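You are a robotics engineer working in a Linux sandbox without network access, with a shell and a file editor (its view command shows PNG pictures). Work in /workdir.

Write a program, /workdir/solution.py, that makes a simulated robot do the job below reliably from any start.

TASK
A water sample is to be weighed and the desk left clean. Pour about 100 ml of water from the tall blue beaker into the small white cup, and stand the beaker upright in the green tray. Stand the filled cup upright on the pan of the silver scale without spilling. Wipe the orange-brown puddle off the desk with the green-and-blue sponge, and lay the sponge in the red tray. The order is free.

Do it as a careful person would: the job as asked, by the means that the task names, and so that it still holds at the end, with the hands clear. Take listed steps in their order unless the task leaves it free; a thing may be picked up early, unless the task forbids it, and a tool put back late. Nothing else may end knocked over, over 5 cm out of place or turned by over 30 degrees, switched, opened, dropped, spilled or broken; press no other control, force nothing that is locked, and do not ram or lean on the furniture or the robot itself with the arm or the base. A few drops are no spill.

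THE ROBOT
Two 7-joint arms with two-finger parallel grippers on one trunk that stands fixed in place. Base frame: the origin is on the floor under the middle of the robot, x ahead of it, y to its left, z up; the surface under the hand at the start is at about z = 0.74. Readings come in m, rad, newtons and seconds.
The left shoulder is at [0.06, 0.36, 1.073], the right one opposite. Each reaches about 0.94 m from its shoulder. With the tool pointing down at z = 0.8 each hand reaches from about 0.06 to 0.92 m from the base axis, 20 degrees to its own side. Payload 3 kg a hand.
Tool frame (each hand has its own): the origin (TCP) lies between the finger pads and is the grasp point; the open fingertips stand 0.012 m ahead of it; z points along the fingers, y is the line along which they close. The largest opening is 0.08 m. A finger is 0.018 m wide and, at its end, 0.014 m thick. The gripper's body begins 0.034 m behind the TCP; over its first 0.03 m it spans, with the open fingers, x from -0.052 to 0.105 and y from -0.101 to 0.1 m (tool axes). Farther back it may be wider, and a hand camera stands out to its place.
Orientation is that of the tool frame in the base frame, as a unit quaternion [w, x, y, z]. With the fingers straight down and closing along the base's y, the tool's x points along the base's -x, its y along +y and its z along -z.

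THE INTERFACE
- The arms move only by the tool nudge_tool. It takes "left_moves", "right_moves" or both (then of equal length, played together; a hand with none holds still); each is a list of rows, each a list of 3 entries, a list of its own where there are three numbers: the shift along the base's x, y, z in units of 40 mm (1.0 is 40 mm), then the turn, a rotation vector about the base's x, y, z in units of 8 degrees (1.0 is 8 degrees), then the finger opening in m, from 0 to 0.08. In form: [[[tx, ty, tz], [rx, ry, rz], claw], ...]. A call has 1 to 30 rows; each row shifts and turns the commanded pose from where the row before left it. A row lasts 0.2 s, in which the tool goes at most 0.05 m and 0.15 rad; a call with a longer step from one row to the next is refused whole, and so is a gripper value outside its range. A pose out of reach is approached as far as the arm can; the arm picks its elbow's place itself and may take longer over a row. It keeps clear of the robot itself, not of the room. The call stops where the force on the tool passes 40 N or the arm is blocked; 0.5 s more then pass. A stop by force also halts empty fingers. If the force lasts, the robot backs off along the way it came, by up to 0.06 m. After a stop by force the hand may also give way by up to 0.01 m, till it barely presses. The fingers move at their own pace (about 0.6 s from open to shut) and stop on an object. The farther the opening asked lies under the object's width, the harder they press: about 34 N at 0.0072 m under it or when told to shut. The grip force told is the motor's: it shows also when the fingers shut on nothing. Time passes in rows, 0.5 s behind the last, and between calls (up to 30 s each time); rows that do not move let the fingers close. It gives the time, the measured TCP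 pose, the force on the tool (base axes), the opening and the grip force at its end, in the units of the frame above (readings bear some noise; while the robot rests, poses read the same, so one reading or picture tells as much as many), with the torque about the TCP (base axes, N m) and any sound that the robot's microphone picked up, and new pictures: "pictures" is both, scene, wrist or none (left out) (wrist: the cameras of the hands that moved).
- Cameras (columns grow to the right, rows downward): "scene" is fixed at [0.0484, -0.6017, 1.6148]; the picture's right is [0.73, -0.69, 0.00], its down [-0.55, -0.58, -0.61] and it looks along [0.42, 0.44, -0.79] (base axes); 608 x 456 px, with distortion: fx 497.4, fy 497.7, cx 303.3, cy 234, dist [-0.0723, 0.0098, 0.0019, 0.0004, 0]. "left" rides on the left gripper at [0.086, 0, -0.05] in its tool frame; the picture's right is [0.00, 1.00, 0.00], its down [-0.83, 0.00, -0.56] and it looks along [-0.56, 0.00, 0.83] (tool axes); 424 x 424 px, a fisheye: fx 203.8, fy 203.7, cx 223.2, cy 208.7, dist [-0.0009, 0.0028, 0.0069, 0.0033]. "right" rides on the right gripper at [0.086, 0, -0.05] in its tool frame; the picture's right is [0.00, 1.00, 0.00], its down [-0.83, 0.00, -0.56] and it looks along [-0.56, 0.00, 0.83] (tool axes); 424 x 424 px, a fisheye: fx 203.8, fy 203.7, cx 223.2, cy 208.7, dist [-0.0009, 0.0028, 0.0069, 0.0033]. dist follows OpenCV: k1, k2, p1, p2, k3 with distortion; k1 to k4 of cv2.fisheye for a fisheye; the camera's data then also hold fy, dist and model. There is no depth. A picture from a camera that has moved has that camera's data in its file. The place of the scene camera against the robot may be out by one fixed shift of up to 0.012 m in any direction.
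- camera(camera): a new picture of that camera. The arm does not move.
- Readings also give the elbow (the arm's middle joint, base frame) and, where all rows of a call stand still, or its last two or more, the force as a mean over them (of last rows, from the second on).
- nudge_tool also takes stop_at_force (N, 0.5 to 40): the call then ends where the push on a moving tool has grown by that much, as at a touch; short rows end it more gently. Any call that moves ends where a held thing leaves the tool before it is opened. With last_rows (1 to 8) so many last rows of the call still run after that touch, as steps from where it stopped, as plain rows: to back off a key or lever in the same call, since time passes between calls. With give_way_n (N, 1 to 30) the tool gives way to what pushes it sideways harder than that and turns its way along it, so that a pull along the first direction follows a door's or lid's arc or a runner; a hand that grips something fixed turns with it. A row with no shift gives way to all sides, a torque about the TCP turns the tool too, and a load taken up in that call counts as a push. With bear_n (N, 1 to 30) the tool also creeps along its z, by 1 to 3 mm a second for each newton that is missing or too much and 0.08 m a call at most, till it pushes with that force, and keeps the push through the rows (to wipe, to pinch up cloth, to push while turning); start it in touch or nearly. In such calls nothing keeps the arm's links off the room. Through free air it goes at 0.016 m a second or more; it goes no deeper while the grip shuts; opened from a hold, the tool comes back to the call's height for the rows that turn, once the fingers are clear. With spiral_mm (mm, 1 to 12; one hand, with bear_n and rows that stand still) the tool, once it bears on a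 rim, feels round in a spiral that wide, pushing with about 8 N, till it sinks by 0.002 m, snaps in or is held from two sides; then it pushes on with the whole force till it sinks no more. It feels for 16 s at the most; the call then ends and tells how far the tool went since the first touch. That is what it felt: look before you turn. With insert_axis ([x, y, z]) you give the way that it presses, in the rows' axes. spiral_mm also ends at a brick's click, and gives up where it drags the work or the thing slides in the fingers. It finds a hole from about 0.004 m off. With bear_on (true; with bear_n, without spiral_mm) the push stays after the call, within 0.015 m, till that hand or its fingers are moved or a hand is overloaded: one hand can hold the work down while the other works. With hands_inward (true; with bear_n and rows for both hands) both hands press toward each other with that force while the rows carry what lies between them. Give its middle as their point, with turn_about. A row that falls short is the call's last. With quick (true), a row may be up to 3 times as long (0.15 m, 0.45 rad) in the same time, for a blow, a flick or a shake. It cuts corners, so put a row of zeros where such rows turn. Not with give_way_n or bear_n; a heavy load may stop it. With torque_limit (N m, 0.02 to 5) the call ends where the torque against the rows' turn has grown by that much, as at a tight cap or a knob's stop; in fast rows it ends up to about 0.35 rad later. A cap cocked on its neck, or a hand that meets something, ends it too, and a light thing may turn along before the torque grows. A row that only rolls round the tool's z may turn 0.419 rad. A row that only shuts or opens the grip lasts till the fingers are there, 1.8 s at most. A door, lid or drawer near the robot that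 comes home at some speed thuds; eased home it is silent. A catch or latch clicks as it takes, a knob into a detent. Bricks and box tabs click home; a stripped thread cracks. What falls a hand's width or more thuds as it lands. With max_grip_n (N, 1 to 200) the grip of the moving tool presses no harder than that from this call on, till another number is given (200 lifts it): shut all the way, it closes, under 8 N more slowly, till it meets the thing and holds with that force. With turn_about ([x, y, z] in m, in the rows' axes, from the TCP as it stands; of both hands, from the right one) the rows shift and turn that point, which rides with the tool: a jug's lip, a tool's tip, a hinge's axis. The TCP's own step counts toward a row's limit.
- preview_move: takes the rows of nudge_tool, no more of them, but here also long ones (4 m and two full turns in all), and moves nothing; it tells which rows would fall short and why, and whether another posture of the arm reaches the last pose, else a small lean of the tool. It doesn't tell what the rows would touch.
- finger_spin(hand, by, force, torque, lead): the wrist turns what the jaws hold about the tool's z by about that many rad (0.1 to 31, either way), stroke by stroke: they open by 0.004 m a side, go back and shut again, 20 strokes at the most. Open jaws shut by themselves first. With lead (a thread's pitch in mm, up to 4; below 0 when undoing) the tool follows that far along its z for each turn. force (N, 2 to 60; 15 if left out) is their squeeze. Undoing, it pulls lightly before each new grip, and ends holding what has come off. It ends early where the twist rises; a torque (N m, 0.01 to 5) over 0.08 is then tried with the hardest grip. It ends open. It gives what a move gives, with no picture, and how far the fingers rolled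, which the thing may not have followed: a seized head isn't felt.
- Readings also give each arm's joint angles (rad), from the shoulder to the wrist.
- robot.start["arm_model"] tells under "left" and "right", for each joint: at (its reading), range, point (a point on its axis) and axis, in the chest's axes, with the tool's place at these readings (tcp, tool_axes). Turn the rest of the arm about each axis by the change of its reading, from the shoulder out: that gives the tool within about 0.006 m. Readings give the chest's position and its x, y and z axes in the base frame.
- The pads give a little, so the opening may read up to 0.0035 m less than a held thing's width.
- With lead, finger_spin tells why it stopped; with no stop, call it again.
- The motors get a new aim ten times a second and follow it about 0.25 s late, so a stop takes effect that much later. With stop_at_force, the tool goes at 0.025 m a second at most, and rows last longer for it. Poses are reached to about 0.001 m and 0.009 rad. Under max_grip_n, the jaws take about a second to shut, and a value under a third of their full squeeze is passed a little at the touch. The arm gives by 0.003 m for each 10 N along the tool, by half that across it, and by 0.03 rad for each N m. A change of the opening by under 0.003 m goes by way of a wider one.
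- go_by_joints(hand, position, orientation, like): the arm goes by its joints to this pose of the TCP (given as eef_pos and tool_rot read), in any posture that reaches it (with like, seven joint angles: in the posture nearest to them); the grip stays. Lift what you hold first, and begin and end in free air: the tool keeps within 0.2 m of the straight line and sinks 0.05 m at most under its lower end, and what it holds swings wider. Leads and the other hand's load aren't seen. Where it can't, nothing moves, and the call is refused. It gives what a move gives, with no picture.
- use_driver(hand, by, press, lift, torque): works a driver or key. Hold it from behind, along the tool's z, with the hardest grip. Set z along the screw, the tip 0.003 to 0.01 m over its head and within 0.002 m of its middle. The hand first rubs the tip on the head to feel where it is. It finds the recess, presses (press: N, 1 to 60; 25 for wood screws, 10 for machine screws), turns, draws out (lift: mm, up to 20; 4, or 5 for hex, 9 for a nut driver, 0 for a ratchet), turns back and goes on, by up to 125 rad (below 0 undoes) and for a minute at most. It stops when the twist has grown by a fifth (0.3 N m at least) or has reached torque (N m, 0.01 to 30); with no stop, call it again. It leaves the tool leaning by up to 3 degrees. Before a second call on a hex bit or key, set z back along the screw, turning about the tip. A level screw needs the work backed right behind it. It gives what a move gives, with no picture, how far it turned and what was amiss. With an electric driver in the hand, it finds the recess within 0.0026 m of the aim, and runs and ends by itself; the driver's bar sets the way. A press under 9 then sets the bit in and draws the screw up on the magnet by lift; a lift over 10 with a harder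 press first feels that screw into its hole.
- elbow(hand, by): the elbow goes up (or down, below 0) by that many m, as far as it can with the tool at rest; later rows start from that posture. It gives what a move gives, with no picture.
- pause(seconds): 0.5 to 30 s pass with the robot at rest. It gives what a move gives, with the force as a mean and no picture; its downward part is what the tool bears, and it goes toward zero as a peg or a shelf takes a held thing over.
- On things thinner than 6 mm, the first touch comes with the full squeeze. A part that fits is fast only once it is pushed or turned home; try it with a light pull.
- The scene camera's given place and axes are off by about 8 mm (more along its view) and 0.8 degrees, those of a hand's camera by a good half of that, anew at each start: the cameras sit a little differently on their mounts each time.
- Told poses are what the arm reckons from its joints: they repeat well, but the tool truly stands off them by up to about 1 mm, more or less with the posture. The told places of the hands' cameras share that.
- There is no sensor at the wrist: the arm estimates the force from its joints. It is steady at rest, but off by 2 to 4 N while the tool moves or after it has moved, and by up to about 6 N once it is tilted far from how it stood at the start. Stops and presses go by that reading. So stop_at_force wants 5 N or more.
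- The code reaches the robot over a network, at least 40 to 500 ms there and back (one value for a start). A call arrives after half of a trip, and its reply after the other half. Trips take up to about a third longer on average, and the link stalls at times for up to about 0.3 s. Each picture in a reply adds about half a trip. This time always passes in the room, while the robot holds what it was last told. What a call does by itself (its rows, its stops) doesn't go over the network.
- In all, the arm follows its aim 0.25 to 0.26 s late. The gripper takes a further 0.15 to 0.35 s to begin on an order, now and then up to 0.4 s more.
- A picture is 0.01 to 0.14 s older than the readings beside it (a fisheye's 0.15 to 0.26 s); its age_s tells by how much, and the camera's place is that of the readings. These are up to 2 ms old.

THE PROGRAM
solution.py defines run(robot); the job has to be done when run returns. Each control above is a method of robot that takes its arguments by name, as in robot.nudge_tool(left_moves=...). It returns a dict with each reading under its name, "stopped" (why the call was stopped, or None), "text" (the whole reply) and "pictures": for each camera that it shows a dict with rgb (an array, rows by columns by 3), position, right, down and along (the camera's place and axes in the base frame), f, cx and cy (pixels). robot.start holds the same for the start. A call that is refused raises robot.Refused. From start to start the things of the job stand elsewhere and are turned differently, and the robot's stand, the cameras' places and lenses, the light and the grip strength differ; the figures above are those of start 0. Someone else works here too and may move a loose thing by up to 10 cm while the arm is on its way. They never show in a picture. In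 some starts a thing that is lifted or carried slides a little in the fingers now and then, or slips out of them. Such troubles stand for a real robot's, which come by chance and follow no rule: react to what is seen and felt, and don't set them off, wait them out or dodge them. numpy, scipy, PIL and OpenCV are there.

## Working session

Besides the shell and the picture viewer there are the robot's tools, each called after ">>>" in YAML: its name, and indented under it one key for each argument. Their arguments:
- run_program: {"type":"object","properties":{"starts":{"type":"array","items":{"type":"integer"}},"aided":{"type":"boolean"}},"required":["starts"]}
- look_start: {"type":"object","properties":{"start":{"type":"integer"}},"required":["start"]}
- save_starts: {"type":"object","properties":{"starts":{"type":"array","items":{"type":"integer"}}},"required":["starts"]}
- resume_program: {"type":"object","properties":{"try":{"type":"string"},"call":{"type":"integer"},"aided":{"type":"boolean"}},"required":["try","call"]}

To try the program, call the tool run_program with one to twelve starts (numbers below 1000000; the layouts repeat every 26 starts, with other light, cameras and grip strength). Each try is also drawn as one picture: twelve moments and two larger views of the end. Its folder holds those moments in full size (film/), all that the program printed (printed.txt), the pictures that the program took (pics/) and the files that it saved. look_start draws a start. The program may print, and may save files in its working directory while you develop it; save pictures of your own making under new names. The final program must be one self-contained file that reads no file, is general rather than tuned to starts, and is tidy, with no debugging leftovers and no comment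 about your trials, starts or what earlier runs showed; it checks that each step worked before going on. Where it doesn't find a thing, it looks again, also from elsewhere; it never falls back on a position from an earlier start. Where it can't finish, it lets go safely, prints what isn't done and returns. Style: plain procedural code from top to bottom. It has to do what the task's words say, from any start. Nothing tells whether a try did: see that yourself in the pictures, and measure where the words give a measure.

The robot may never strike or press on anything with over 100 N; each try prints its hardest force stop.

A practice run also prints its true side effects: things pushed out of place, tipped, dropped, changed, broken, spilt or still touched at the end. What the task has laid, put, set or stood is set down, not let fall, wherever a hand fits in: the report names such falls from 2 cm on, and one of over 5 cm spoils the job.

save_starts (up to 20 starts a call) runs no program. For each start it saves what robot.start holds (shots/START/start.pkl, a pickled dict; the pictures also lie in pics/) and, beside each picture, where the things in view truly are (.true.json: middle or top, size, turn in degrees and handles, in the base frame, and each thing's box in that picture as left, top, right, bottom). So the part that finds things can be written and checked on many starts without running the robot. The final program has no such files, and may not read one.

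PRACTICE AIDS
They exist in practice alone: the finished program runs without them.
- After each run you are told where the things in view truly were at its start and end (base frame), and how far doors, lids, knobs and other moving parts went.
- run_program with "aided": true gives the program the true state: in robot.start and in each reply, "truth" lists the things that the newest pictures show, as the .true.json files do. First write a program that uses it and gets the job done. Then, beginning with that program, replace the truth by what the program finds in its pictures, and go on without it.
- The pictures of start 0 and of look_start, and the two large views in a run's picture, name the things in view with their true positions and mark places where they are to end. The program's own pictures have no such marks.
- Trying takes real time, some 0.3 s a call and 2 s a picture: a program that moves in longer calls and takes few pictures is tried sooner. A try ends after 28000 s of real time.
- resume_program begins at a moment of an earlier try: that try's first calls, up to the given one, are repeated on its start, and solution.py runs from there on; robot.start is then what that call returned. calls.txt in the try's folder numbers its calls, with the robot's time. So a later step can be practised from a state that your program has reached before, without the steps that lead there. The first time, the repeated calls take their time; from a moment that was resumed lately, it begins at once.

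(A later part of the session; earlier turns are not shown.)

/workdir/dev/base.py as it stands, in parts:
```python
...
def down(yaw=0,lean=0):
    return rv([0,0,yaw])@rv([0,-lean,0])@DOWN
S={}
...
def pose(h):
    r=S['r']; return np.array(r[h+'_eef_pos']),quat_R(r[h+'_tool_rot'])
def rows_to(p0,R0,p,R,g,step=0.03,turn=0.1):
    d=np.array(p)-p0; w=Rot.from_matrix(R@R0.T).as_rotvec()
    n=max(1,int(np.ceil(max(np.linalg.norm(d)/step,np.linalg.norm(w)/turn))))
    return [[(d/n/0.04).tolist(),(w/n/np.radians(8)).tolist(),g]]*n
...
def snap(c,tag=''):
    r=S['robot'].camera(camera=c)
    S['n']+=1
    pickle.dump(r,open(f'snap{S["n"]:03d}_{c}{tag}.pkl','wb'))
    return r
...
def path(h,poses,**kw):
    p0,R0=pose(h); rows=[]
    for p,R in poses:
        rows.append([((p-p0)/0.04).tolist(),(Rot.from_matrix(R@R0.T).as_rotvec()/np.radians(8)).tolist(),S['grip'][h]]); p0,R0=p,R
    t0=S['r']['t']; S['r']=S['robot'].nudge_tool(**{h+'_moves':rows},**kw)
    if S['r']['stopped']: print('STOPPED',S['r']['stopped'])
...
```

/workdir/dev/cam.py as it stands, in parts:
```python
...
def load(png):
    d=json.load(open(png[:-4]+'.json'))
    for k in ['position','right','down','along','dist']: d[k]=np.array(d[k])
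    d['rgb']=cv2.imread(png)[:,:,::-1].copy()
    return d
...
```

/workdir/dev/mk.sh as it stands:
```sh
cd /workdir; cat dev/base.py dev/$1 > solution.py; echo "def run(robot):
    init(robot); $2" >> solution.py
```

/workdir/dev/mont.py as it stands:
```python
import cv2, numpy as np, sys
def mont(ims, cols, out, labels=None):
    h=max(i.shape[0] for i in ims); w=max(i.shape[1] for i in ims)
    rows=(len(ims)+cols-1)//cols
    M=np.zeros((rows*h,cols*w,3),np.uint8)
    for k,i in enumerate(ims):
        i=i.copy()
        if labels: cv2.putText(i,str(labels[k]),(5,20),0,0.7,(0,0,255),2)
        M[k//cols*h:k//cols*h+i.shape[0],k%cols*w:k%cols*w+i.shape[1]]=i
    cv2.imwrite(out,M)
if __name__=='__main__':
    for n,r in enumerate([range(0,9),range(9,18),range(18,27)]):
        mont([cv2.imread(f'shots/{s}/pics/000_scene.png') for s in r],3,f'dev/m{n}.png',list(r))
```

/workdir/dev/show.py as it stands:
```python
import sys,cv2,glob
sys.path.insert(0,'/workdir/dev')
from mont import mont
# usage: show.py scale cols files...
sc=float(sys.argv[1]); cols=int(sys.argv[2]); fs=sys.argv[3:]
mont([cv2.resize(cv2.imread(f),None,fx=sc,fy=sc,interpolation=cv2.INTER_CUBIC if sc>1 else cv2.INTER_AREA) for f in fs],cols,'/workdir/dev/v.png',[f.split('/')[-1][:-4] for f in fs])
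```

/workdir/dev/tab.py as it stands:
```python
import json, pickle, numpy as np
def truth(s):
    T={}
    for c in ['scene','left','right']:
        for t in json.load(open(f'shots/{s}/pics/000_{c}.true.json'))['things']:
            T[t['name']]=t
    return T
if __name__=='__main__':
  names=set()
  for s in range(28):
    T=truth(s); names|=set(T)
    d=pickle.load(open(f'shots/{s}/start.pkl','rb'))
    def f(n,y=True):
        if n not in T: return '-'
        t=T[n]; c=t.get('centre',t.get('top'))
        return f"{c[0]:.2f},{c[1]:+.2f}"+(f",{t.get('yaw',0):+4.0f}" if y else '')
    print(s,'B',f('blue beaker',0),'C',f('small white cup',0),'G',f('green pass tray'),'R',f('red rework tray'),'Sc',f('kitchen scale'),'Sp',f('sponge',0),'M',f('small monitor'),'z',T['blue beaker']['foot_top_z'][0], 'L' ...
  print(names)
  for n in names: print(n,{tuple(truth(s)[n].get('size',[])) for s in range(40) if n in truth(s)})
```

```bash
cd /workdir; cat dev/e8.py; cat dev/t.py; cat shots/0/pics/000_right.true.json | head -120
```

```text
def axes(c): return np.array([c['right'],c['down'],c['along']])
def project(c,P):
    P=np.asarray(P,float); X=(P-c['position'])@axes(c).T
    k=c['dist']
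    if c['model']=='fisheye':
        r=np.hypot(X[...,0],X[...,1])+1e-12; t=np.arctan2(r,X[...,2]); t2=t*t
        s=t*(1+t2*(k[0]+t2*(k[1]+t2*(k[2]+t2*k[3]))))/r
        x,y=X[...,0]*s,X[...,1]*s
    else:
        a,b=X[...,0]/X[...,2],X[...,1]/X[...,2]; r2=a*a+b*b
        s=1+r2*(k[0]+r2*(k[1]+r2*k[4]))
        x=a*s+2*k[2]*a*b+k[3]*(r2+2*a*a); y=b*s+k[2]*(r2+2*b*b)+2*k[3]*a*b
    return np.stack([c['f']*x+c['cx'],c['fy']*y+c['cy']],-1)
def rays(c,uv):
    uv=np.asarray(uv,float); x=(uv[...,0]-c['cx'])/c['f']; y=(uv[...,1]-c['cy'])/c['fy']; k=c['dist']
    if c['model']=='fisheye':
        d=np.hypot(x,y)+1e-12; t=d.copy()
        for _ in range(8):
            t2=t*t; t=d/(1+t2*(k[0]+t2*(k[1]+t2*(k[2]+t2*k[3]))))
        v=np.stack([x/d*np.sin(t),y/d*np.sin(t),np.cos(t)],-1)
    else:
        a,b=x.copy(),y.copy()
        for _ in range(8):
            r2=a*a+b*b; s=1+r2*(k[0]+r2*(k[1]+r2*k[4]))
            a,b=(x-2*k[2]*a*b-k[3]*(r2+2*a*a))/s,(y-k[2]*(r2+2*b*b)-2*k[3]*a*b)/s
        v=np.stack([a,b,np.ones_like(a)],-1); v/=np.linalg.norm(v,axis=-1,keepdims=True)
    return v@axes(c)
def hit(c,uv,z):
    v=rays(c,uv); return c['position']+v*((z-c['position'][2])/v[...,2])[...,None]
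G=Ry(-np.radians(35))@down(np.pi); depth=0.017; short=0.002
lip_in=np.array([0.0325+short,0,depth]); psi=-np.pi/2
def at(c,th,u0,gap=0.008):
    a=np.radians(th+4.3)
    cl=np.interp(th,[30,50],[0.014,gap])
    H=max(0.03+0.12*np.cos(a)-0.078,(cl+(0.036+u0)*np.cos(a))/np.sin(a) if th>30 else 0)
    u=min(u0,(H*np.sin(a)-cl)/np.cos(a)-0.036) if th<=30 else u0
    B=Rz(psi)@Ry(np.radians(th)); lip=np.array([c[0],c[1],0.818+H])+Rz(psi)@[u,0,0]
    return lip-B@lip_in,B@G
def prepare(robot):
    T=truth(robot.start)
    b=np.array(T['blue beaker']['centre']); c=np.array(T['small white cup']['centre'])
    move('right',[0.36,-0.3,1.15],down(),step=0.045)
    move('left',[0.40,0.35,1.1],down(),step=0.045)
    move('right',[0.40,-0.3,1.05],down(np.pi/2),turn=0.14)
    move('right',[0.42,-0.3,1.0],down(np.pi*0.99),turn=0.14)
    tcp=np.array([b[0]-short,b[1],0.86-depth])
    move('right',tcp+[-0.02,0,0.06],G)
    move('right',tcp+[0,0,0.04],G)
    move('right',tcp,G,step=0.008)
    grip('right',0.0); snap('right','_before')
    move('right',tcp+[0,0,0.11],G,step=0.008)
    move('right',[0.47,-0.2,0.95],Rz(psi)@G,step=0.015,turn=0.06)
    p,R=at(c,0,-0.01); move('right',[p[0],p[1],0.95],R,step=0.015)
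    move('right',p,R,step=0.015); inhand('right','blue beaker')
def trial(robot,up,top,hold,back,u0,gap=0.008):
    S['grip']['right']=0.0
    T=truth(snap('left')); c=np.array(T['small white cup']['centre']); s=np.array([0.568,0.219,0.758])
    path('right',[at(c,t,u0,gap) for t in np.arange(3,43,3)])
    ths=list(np.arange(top,42,-up)[::-1])+[top]*hold+list(np.arange(top-back,38,-back))
    path('right',[at(c,t,u0,gap) for t in ths]); r=snap('right','_poured')
    print('EXP',up,top,hold,back,u0,gap,[(t['centre'],t['tilt']) for t in r['truth'] if t['name'] in('blue beaker','small white cup')])
    path('right',[at(c,t,u0,gap) for t in np.linspace(ths[-1]-4,0,11)])
    p,R=pose('right'); move('right',[p[0],p[1],0.95],step=0.015)
    move('right',[0.402,-0.456,0.95],step=0.02)
    move('right',[0.402,-0.456,0.846],step=0.012); snap('right','_after')
    move('left',[c[0]-0.02,c[1],0.98],down(0,-0.3),step=0.04); r=snap('left','_cup'); c=np.array(truth(r)['small white cup']['centre'])
    move('left',[c[0],c[1],0.85],down(0))
    move('left',[c[0],c[1],0.80],step=0.01)
    grip('left',0.0)
    move('left',[c[0],c[1],0.84],step=0.008)
    move('left',[s[0],s[1],0.84],step=0.015)
    move('left',[s[0],s[1],0.818],step=0.008)
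    grip('left',0.08)
    move('left',[s[0],s[1],0.90],step=0.02); snap('left','_scale')
def wipe(robot):
    move('left',[0.40,0.05,0.95],down()); r=snap('left','_w0'); C=r['pictures']['left']
    hsv=cv2.cvtColor(C['rgb'],cv2.COLOR_RGB2HSV); m=(hsv[...,0]>8)&(hsv[...,0]<22)&(hsv[...,1]>90)&(hsv[...,2]>80)
    v,u=np.nonzero(m); P=hit(C,np.c_[u,v],0.74); pc=np.median(P,0); P=P[np.linalg.norm(P-pc,axis=1)<0.07]; print('puddle',pc,P.min(0),P.max(0))
    k=np.array(truth(r)['sponge']['corners']); sc=k.mean(0); d=k[1]-k[0]; yaw=np.arctan2(d[1],d[0])
    move('left',[sc[0],sc[1],0.82],down(yaw)); move('left',[sc[0],sc[1],0.762],step=0.01)
    grip('left',0.0); print('w',S['r']['left_gripper_width'],S['r']['left_gripper_force']); snap('left','_w1')
    move('left',[sc[0],sc[1],0.79],step=0.01); inhand('left','sponge')
    x0=pc[0]
    move('left',[x0,pc[1]+0.085,0.79],down(0))
    move('left',[x0,pc[1]+0.085,0.764],step=0.01); inhand('left','sponge')
    for k,y in enumerate([-0.085,0.085,-0.085]):
        z=pose('left')[0][2]
        move('left',[x0,pc[1]+y,z],step=0.012,bear_n=5); inhand('left','sponge'); print(S['r']['left_force'])
        move('left',[x0,pc[1]+y,0.79],step=0.012)
        move('left',[x0+0.03,pc[1]+0.02,0.90]); snap('left',f'_w{k+2}')
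        move('left',[x0,pc[1]+y,0.79]); move('left',[x0,pc[1]+y,0.764],step=0.01)
    move('left',[x0,pc[1]+y,0.82]); move('left',[0.65,0.02,0.82],down(-np.pi/2))
    move('left',[0.65,0.02,0.775]); move('left',[0.65,0.02,0.755],step=0.003,stop_at_force=5); inhand('left','sponge')
    grip('left',0.08); move('left',[0.65,0.02,0.85]); snap('left','_w5')
    move('left',[0.42,0.0,0.95],down()); snap('left','_w6')
from cam import *; from mont import mont
import os; os.chdir('/workdir')
from tab import truth
def samp(C,P):
    uv=project(C,P); ok=(np.hypot(uv[:,0]-212,uv[:,1]-212)<205)&(uv[:,1]<265)&(uv>2).all(1)&(uv<421).all(1)
    uv=np.round(uv[ok]).astype(int); return cv2.GaussianBlur(C['rgb'],(3,3),0)[uv[:,1],uv[:,0]].astype(float)
def rect(t,l,w,z,off=(0,0)):
    a=np.radians(t.get('yaw',0)); g=np.stack(np.meshgrid(np.linspace(-l/2,l/2,7)+off[0],np.linspace(-w/2,w/2,7)+off[1]),-1).reshape(-1,2)
    g=g@np.array([[np.cos(a),np.sin(a)],[-np.sin(a),np.cos(a)]])+t['centre'][:2]; return np.c_[g,np.full(len(g),z)]
out={}
for s in range(40):
    T=truth(s)
    for h in ('left','right'):
        C=load(f'shots/{s}/pics/000_{h}.png')
        d=samp(C,rect({'centre':[0.5,-0.1]},0.4,0.9,0.74)); 
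        if len(d)<10: continue
        d=d[d.mean(1)>=np.median(d.mean(1))]; w=np.median(d,0); out.setdefault('desk',[]).append([*(w/w.mean()),w.mean()/255])
        for n,P in dict(beaker=rect(T['blue beaker'],.01,.01,.79),cup=rect(T['small white cup'],.025,.025,.818),green=rect(T['green pass tray'],.15,.08,.75),red=rect(T['red rework tray'],.15,.08,.75),sponge=rect(T['sponge'],.025,.025,.772),scale=rect(T['kitchen scale'],.1,.1,.758),disp=rect(T['kitchen scale'],.045,.012,.758,(-0.0,-0.087)),mon=rect(T.get('small monitor',{'centre':[9,9]}),.15,.02,.752,(0,0.05))).items():
            v=samp(C,P)
            if len(v)>40:
                v=np.median(v/w,0); out.setdefault(n,[]).append([*(v/v.mean()),v.mean()])
for n,v in out.items(): print(n,len(v),*[np.round(np.percentile(v,p,axis=0),2) for p in (3,50,97)])
ims=[]
def box(c,s): return np.array([[c[0]+s[0]*a,c[1]+s[1]*b,c[2]+s[2]*d] for a in np.linspace(-1,1,2) for b in np.linspace(-1,1,2) for d in (-1,1)])
def edges(lo,hi):
    lo,hi=np.array(lo),np.array(hi); P=[]
    for k in range(3):
        for a in (0,1):
            for b in (0,1):
                for t in np.linspace(0,1,max(3,int((hi[k]-lo[k])/0.012))):
                    f=[a,b]; f.insert(k,t); P.append(lo+(hi-lo)*f)
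    return np.array(P)
for s,h in [(5,'scene'),(17,'scene'),(18,'scene')]:
    T=truth(s); m=np.array(T['small monitor']['centre'])*[1,1,0]; C=load(f'shots/{s}/pics/000_{h}.png'); C['rgb']=(255*(C['rgb']/255)**0.5).astype(np.uint8)
    ims.append(crop(C,m+[0,0,0.9],150,2,[m+edges([-.075,-.1,.74],[.075,.1,.752]),m+edges([-.04,-.03,.752],[-.015,.03,.98]),m+edges([-.015,-.26,.81],[.01,.26,1.124])]))
mont(ims,3,'dev/v.png')
{"time_s": 0.0, "things": [{"name": "blue beaker", "centre": [0.531, -0.28, 0.8], "size": [0.066, 0.064, 0.12], "yaw": 72.0, "tilt": 0, "foot_top_z": [0.74, 0.86], "box": [183, 141, 219, 188]}, {"name": "small white cup", "centre": [0.503, -0.09, 0.779], "size": [0.072, 0.07, 0.078], "yaw": 159.0, "tilt": 0, "foot_top_z": [0.74, 0.818], "box": [276, 130, 315, 170]}, {"name": "green pass tray", "centre": [0.402, -0.456, 0.752], "size": [0.2, 0.13, 0.025], "yaw": -179.0, "tilt": 0, "foot_top_z": [0.74, 0.765], "box": [78, 52, 169, 154]}, {"name": "kitchen scale pan", "top": [0.568, 0.219, 0.758], "size": [0.146, 0.14], "yaw": -90.0}, {"name": "sponge", "centre": [0.351, 0.105, 0.756], "corners": [[0.297, 0.102, 0.743], [0.374, 0.056, 0.743], [0.405, 0.108, 0.757], [0.328, 0.154, 0.769]], "top_z": 0.772, "box": [338, 61, 396, 123]}, {"name": "red rework tray", "centre": [0.65, -0.011, 0.752], "size": [0.2, 0.13, 0.025], "yaw": 90.0, "tilt": 0, "foot_top_z": [0.74, 0.765], "box": [271, 174, 347, 221]}, {"name": "small monitor", "centre": [0.659, -0.355, 0.932], "size": [0.519, 0.15, 0.384], "yaw": 90.0, "tilt": 0, "foot_top_z": [0.74, 1.124], "box": [7, 177, 341, 350]}, {"name": "kitchen scale", "centre": [0.55, 0.219, 0.749], "size": [0.17, 0.22, 0.018], "yaw": -90.0, "tilt": 0, "foot_top_z": [0.74, 0.758], "box": [345, 124, 415, 204]}, {"name": "kitchen scale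 tare button", "centre": [0.464, 0.164, 0.759], "handles": [[0.464, 0.164, 0.761]], "moves": "slides", "axis": [0.0, 0.0, -1.0], "now": -0.0, "shut_open": [0.0, 0.002], "box": [374, 136, 381, 144]}, {"name": "wire spool", "centre": [0.798, -0.005, 0.755], "size": [0.05, 0.05, 0.03], "yaw": 90.0, "tilt": 0, "foot_top_z": [0.74, 0.77], "box": [292, 230, 309, 249]}]}
```

```bash
cd /workdir/dev; python - <<'E'
import re
s=open('t.py').read()
s=s.replace("    T=truth(s)\n    for h in ('left','right'):","    T=truth(s)\n    for n in ['blue beaker','small white cup','green pass tray','red rework tray','sponge','kitchen scale']: T.setdefault(n,{'centre':[9,9]})\n    for h in ('left','right'):")
open('t.py','w').write(s)
E
python t.py && python -c "
import os; os.chdir('/workdir')
import sys; sys.path.insert(0,'dev')
from tab import truth
import numpy as np, pickle
for s in range(26):
    T=truth(s); 
    def f(n,y=True):
        if n not in T: return '-'
        t=T[n]; c=t.get('centre',t.get('top'))
        return f'{c[0]:.2f},{c[1]:+.2f}'+(f',{t.get(\"yaw\",0):+4.0f}' if y else '')
    print(s,'B',f('blue beaker',0),'C',f('small white cup',0),'G',f('green pass tray'),'R',f('red rework tray'),'Sc',f('kitchen scale'),'Sp',f('sponge',0),'M',f('small monitor',0),'spool',f('wire spool',0))
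"
```

```text
desk 80 [0.95 0.97 0.96 0.6 ] [1.   0.99 1.01 0.75] [1.06 1.   1.07 0.89]
cup 68 [1.01 1.01 0.93 0.28] [1.03 1.02 0.94 0.4 ] [1.05 1.03 0.97 0.56]
red 79 [1.51 0.56 0.54 0.38] [1.67 0.66 0.66 0.47] [1.9  0.74 0.74 0.66]
scale 63 [0.98 1.   0.96 0.67] [1.   1.01 0.99 0.89] [1.02 1.02 1.01 1.32]
disp 60 [0.97 1.02 0.95 0.6 ] [0.98 1.05 0.97 0.8 ] [1.   1.07 1.   1.19]
mon 74 [0.83 0.95 0.93 0.08] [1.   1.   1.   0.12] [1.06 1.03 1.22 0.19]
beaker 70 [0.8  0.94 1.02 0.26] [0.84 0.96 1.2  0.52] [0.98 1.01 1.25 0.81]
green 38 [0.61 1.29 0.89 0.25] [0.65 1.44 0.91 0.31] [0.78 1.49 0.93 0.49]
sponge 36 [0.71 1.31 0.84 0.19] [0.74 1.4  0.87 0.29] [0.8  1.43 0.9  0.39]
0 B 0.53,-0.28 C 0.50,-0.09 G 0.40,-0.46,-179 R 0.65,-0.01, +90 Sc 0.55,+0.22, -90 Sp 0.35,+0.10 M 0.66,-0.35 spool 0.80,-0.01
1 B 0.63,-0.30 C 0.60,+0.03 G 0.40,-0.47, -93 R 0.75,-0.01, +90 Sc 0.65,+0.22, -90 Sp 0.43,+0.24 M 0.76,-0.35 spool -
2 B 0.47,-0.20 C 0.61,+0.08 G 0.46,-0.45, -52 R 0.78,+0.04, +90 Sc 0.68,+0.27, -90 Sp 0.33,+0.37 M 0.79,-0.30 spool -
3 B 0.50,-0.00 C 0.47,+0.14 G 0.40,-0.30, +50 R 0.65,+0.08, +90 Sc 0.55,+0.31, -90 Sp 0.37,+0.27 M 0.66,-0.27 spool -
4 B 0.40,-0.18 C 0.54,-0.09 G 0.54,-0.41,+145 R 0.74,-0.06, +90 Sc 0.65,+0.17, -90 Sp 0.42,+0.08 M 0.76,-0.40 spool -
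5 B 0.57,-0.23 C 0.40,-0.14 G 0.40,-0.33,-168 R 0.70,-0.01, +90 Sc 0.60,+0.22, -90 Sp 0.52,+0.00 M 0.71,-0.35 spool 0.85,-0.00
6 B 0.55,-0.16 C 0.39,-0.20 G 0.42,-0.40,+139 R 0.69,-0.01, +90 Sc 0.59,+0.22, -90 Sp 0.40,+0.27 M 0.70,-0.35 spool -
7 B 0.53,-0.21 C 0.53,-0.06 G 0.38,-0.56,-149 R 0.71,-0.06, +90 Sc 0.61,+0.17, -90 Sp 0.38,+0.08 M 0.72,-0.40 spool -
8 B 0.52,-0.14 C 0.56,+0.08 G 0.36,-0.25,-110 R 0.69,-0.01, +90 Sc 0.59,+0.22, -90 Sp 0.31,+0.17 M 0.70,-0.35 spool -
9 B 0.49,-0.24 C 0.49,-0.12 G 0.40,-0.41,-159 R 0.78,+0.16, +92 Sc 0.55,+0.21, -90 Sp 0.37,+0.13 M 0.66,-0.37 spool 0.80,-0.02
10 B 0.56,-0.37 C 0.59,-0.20 G 0.36,-0.43, +74 R 0.70,+0.03,-177 Sc 0.63,+0.22, -90 Sp 0.48,-0.05 M 0.74,-0.35 spool 0.88,-0.00
11 B 0.47,-0.01 C 0.48,-0.11 G 0.32,-0.50, -22 R 0.64,+0.03,  -3 Sc 0.55,+0.21, -90 Sp 0.35,+0.15 M 0.66,-0.37 spool -
12 B 0.66,-0.15 C 0.55,+0.18 G 0.39,-0.46,+125 R 0.84,-0.01, +90 Sc 0.74,+0.22, -90 Sp 0.40,+0.24 M 0.85,-0.35 spool -
13 B 0.36,-0.09 C 0.58,+0.09 G 0.46,-0.46,-106 R 0.76,+0.04, +90 Sc 0.66,+0.27, -90 Sp 0.42,+0.36 M 0.76,-0.30 spool -
14 B 0.58,-0.31 C 0.48,-0.04 G 0.36,-0.38, -19 R 0.77,-0.01, +90 Sc 0.67,+0.22, -90 Sp 0.43,+0.26 M 0.78,-0.35 spool -
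15 B 0.57,-0.19 C 0.52,-0.06 G 0.51,-0.34, +14 R 0.73,-0.01, +90 Sc 0.63,+0.22, -90 Sp 0.41,+0.25 M 0.74,-0.35 spool -
16 B 0.62,-0.29 C 0.57,-0.07 G 0.42,-0.28, -30 R 0.81,+0.04, +90 Sc 0.71,+0.27, -90 Sp 0.35,+0.20 M 0.82,-0.30 spool -
17 B 0.52,+0.01 C 0.50,+0.18 G 0.64,-0.30, +81 R 0.82,+0.04, +90 Sc 0.72,+0.27, -90 Sp 0.33,+0.39 M 0.83,-0.30 spool -
18 B 0.65,-0.36 C 0.51,-0.10 G 0.35,-0.22, +94 R 0.78,-0.06, +90 Sc 0.68,+0.17, -90 Sp 0.35,+0.24 M 0.79,-0.40 spool -
19 B 0.55,-0.06 C 0.61,+0.07 G 0.62,-0.41,+122 R 0.78,+0.05,-171 Sc 0.72,+0.27, -90 Sp 0.40,+0.21 M 0.83,-0.30 spool -
20 B 0.69,-0.14 C 0.47,-0.10 G 0.46,-0.42,+113 R 0.77,+0.01,  -3 Sc 0.74,+0.22, -90 Sp 0.45,+0.14 M 0.85,-0.35 spool -
21 B 0.61,-0.27 C 0.52,-0.03 G 0.40,-0.38, -79 R 0.76,+0.04, +90 Sc 0.66,+0.27, -90 Sp 0.32,+0.28 M 0.77,-0.30 spool -
22 B 0.48,-0.16 C 0.58,-0.22 G 0.56,-0.39,+169 R 0.74,-0.02,+177 Sc 0.69,+0.17, -90 Sp 0.51,+0.13 M 0.80,-0.40 spool -
23 B 0.57,-0.05 C 0.46,-0.10 G 0.51,-0.28,-162 R 0.80,-0.01, +90 Sc 0.70,+0.22, -90 Sp 0.33,+0.19 M 0.81,-0.35 spool -
24 B 0.69,-0.21 C 0.70,-0.04 G 0.48,-0.46, -66 R 0.83,-0.01, +90 Sc 0.73,+0.22, -90 Sp 0.33,+0.32 M 0.84,-0.35 spool -
25 B 0.66,-0.43 C 0.64,-0.09 G 0.47,-0.44, +72 R 0.82,-0.01, +90 Sc 0.72,+0.22, -90 Sp 0.55,+0.14 M - spool -
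```

View /workdir/dev/v.png

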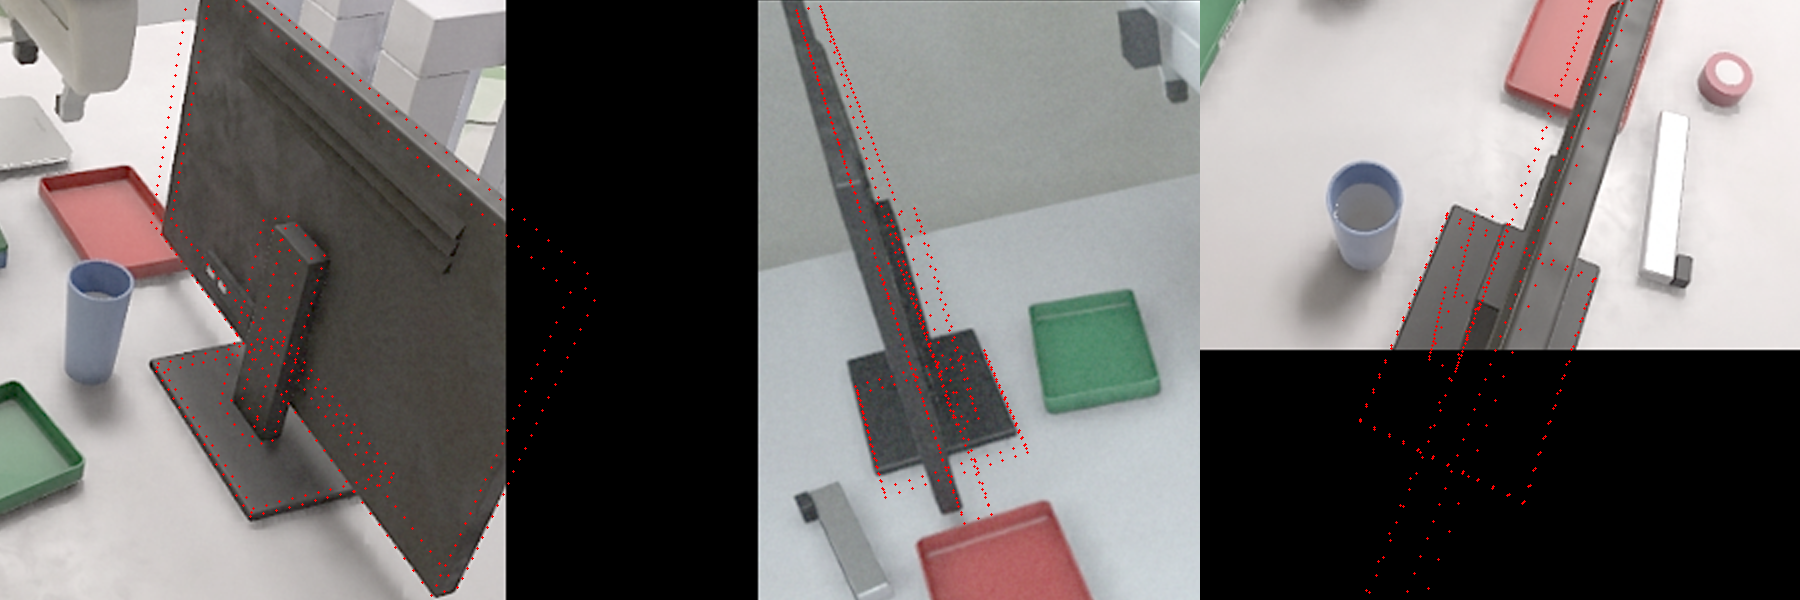

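```bash
cd /workdir; python - <<'E'
import pickle, numpy as np
d=pickle.load(open('shots/0/start.pkl','rb'))
for h in ('left','right'):
    m=d['arm_model'][h]
    print(h, m if not isinstance(m,dict) else '')
    if isinstance(m,dict):
        for k,v in m.items():
            if isinstance(v,list) and isinstance(v[0],dict):
                for j in v: print('  ',j)
            else: print(' ',k,v)
E
python dev/show.py 1.4 3 shots/0/pics/000_right.png shots/7/pics/000_left.png shots/18/pics/000_right.png
```

```text
left 
  at [0.30229, 0.16703, 0.06039, 1.80554, -0.01012, 1.16937, 0.36722]
  range [[-2.86234, 2.86234], [-1.72788, 1.72788], [-2.86234, 2.86234], [0.10472, 3.03687], [-2.86234, 2.86234], [-0.57596, 3.12414], [-3.64774, 2.07694]]
  point [[0.06, 0.36, 0.0], [0.06, 0.36, 0.0], [0.1101, 0.3444, 0.3116], [0.1862, 0.3154, 0.2979], [0.5466, 0.1782, 0.2239], [0.5466, 0.1782, 0.2239], [0.6288, 0.1466, 0.1169]]
  axis [[0.0, 0.0, -1.0], [0.2977, 0.9547, 0.0], [-0.1587, 0.0495, -0.9861], [0.3541, 0.9352, -0.01], [-0.8595, 0.3296, 0.3906], [0.3578, 0.9338, -0.0008], [0.0001, 0.0008, 1.0]]
  slides [False, False, False, False, False, False, False]
  tcp [0.6288, 0.1465, 0.0169]
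  tool_axes [[-1.0, -0.0014, 0.0001], [-0.0014, 1.0, -0.0008], [-0.0001, -0.0008, -1.0]]
right 
  at [0.11345, -0.4002, 0.14067, 2.28987, 0.0576, 1.25018, 0.22619]
  range [[-2.86234, 2.86234], [-1.72788, 1.72788], [-2.86234, 2.86234], [0.10472, 3.03687], [-2.86234, 2.86234], [-0.57596, 3.12414], [-3.64774, 2.07694]]
  point [[0.06, -0.36, 0.0], [0.06, -0.36, 0.0], [-0.0623, -0.3739, 0.291], [0.0111, -0.3539, 0.3229], [0.3906, -0.2622, 0.2795], [0.3906, -0.2622, 0.2795], [0.4762, -0.2427, 0.1724]]
  axis [[0.0, 0.0, 1.0], [-0.1131, 0.9936, 0.0], [-0.387, -0.0441, 0.921], [-0.2404, 0.9691, -0.0546], [0.9247, 0.2115, -0.3164], [-0.223, 0.9748, 0.0], [-0.0014, -0.0004, -1.0]]
  slides [False, False, False, False, False, False, False]
  tcp [0.4761, -0.2427, 0.0724]
  tool_axes [[-1.0, 0.0014, 0.0014], [0.0014, 1.0, -0.0004], [-0.0014, -0.0004, -1.0]]
```

View /workdir/dev/v.png

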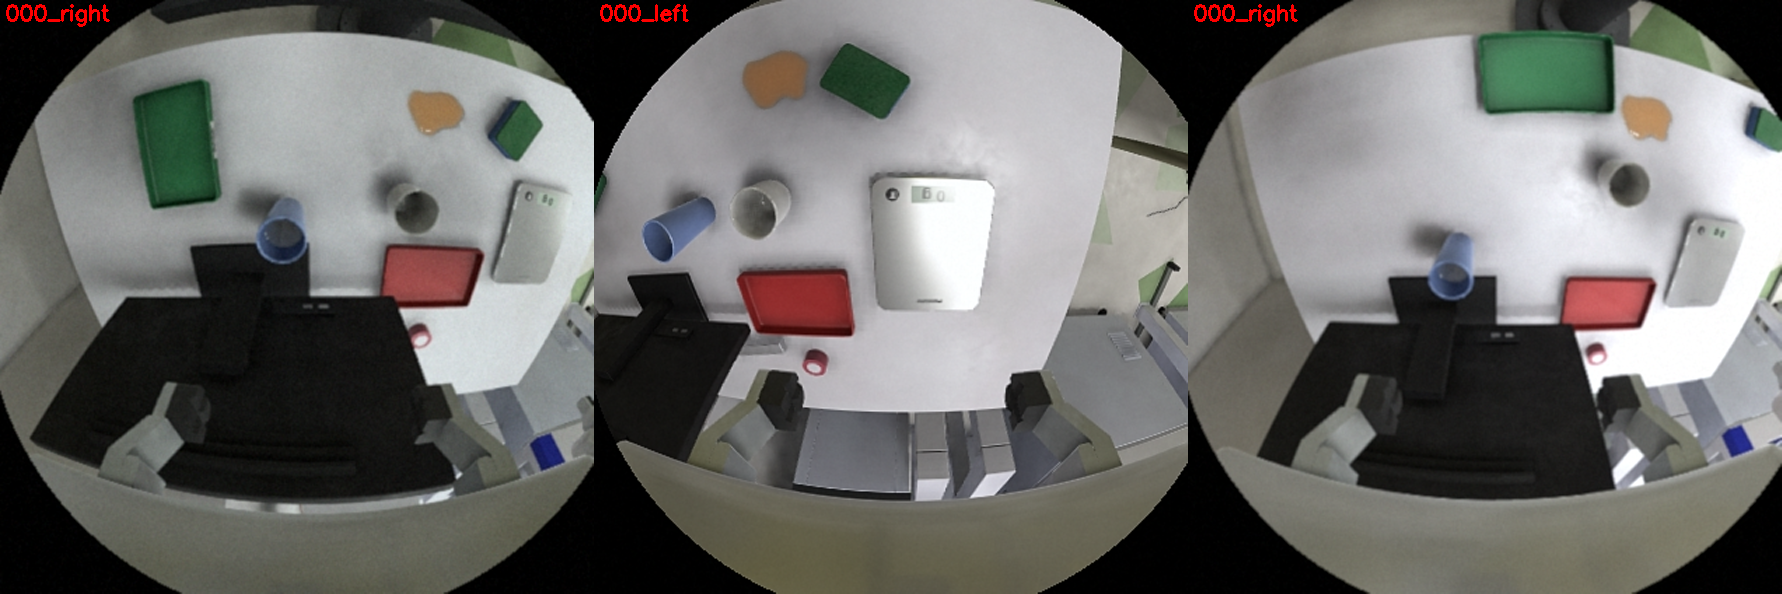

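```bash
cd /workdir; cat > dev/e9.py <<'E'
def both(L,R):
    a=rows_to(*pose('left'),*L,0.08,0.04,0.13); b=rows_to(*pose('right'),*R,0.08,0.04,0.13)
    n=max(len(a),len(b))+2; z=[[0,0,0],[0,0,0],0.08]
    S['r']=S['robot'].nudge_tool(left_moves=a+[z]*(n-len(a)),right_moves=b+[z]*(n-len(b)))
    if S['r']['stopped']: print('STOP',S['r']['stopped'])
def survey(robot):
    l,r=pose('left')[0],pose('right')[0]
    both(([0.40,l[1],l[2]],down()),([0.40,r[1],r[2]],down()))
    d=np.radians
    for L,R in [(([0.40,0.30,1.08],down()),([0.40,-0.36,1.08],down())),
                (([0.46,0.28,1.02],down(0,d(-30))),([0.43,-0.12,1.02],down(0,d(-10)))),
                (([0.43,0.06,1.02],down(0,d(-10))),([0.43,-0.40,1.02],down(0,d(-35))))]:
        both(L,R); snap('left'); snap('right')
E
sh dev/mk.sh e9.py "survey(robot)"
```

```text
(no output)
```

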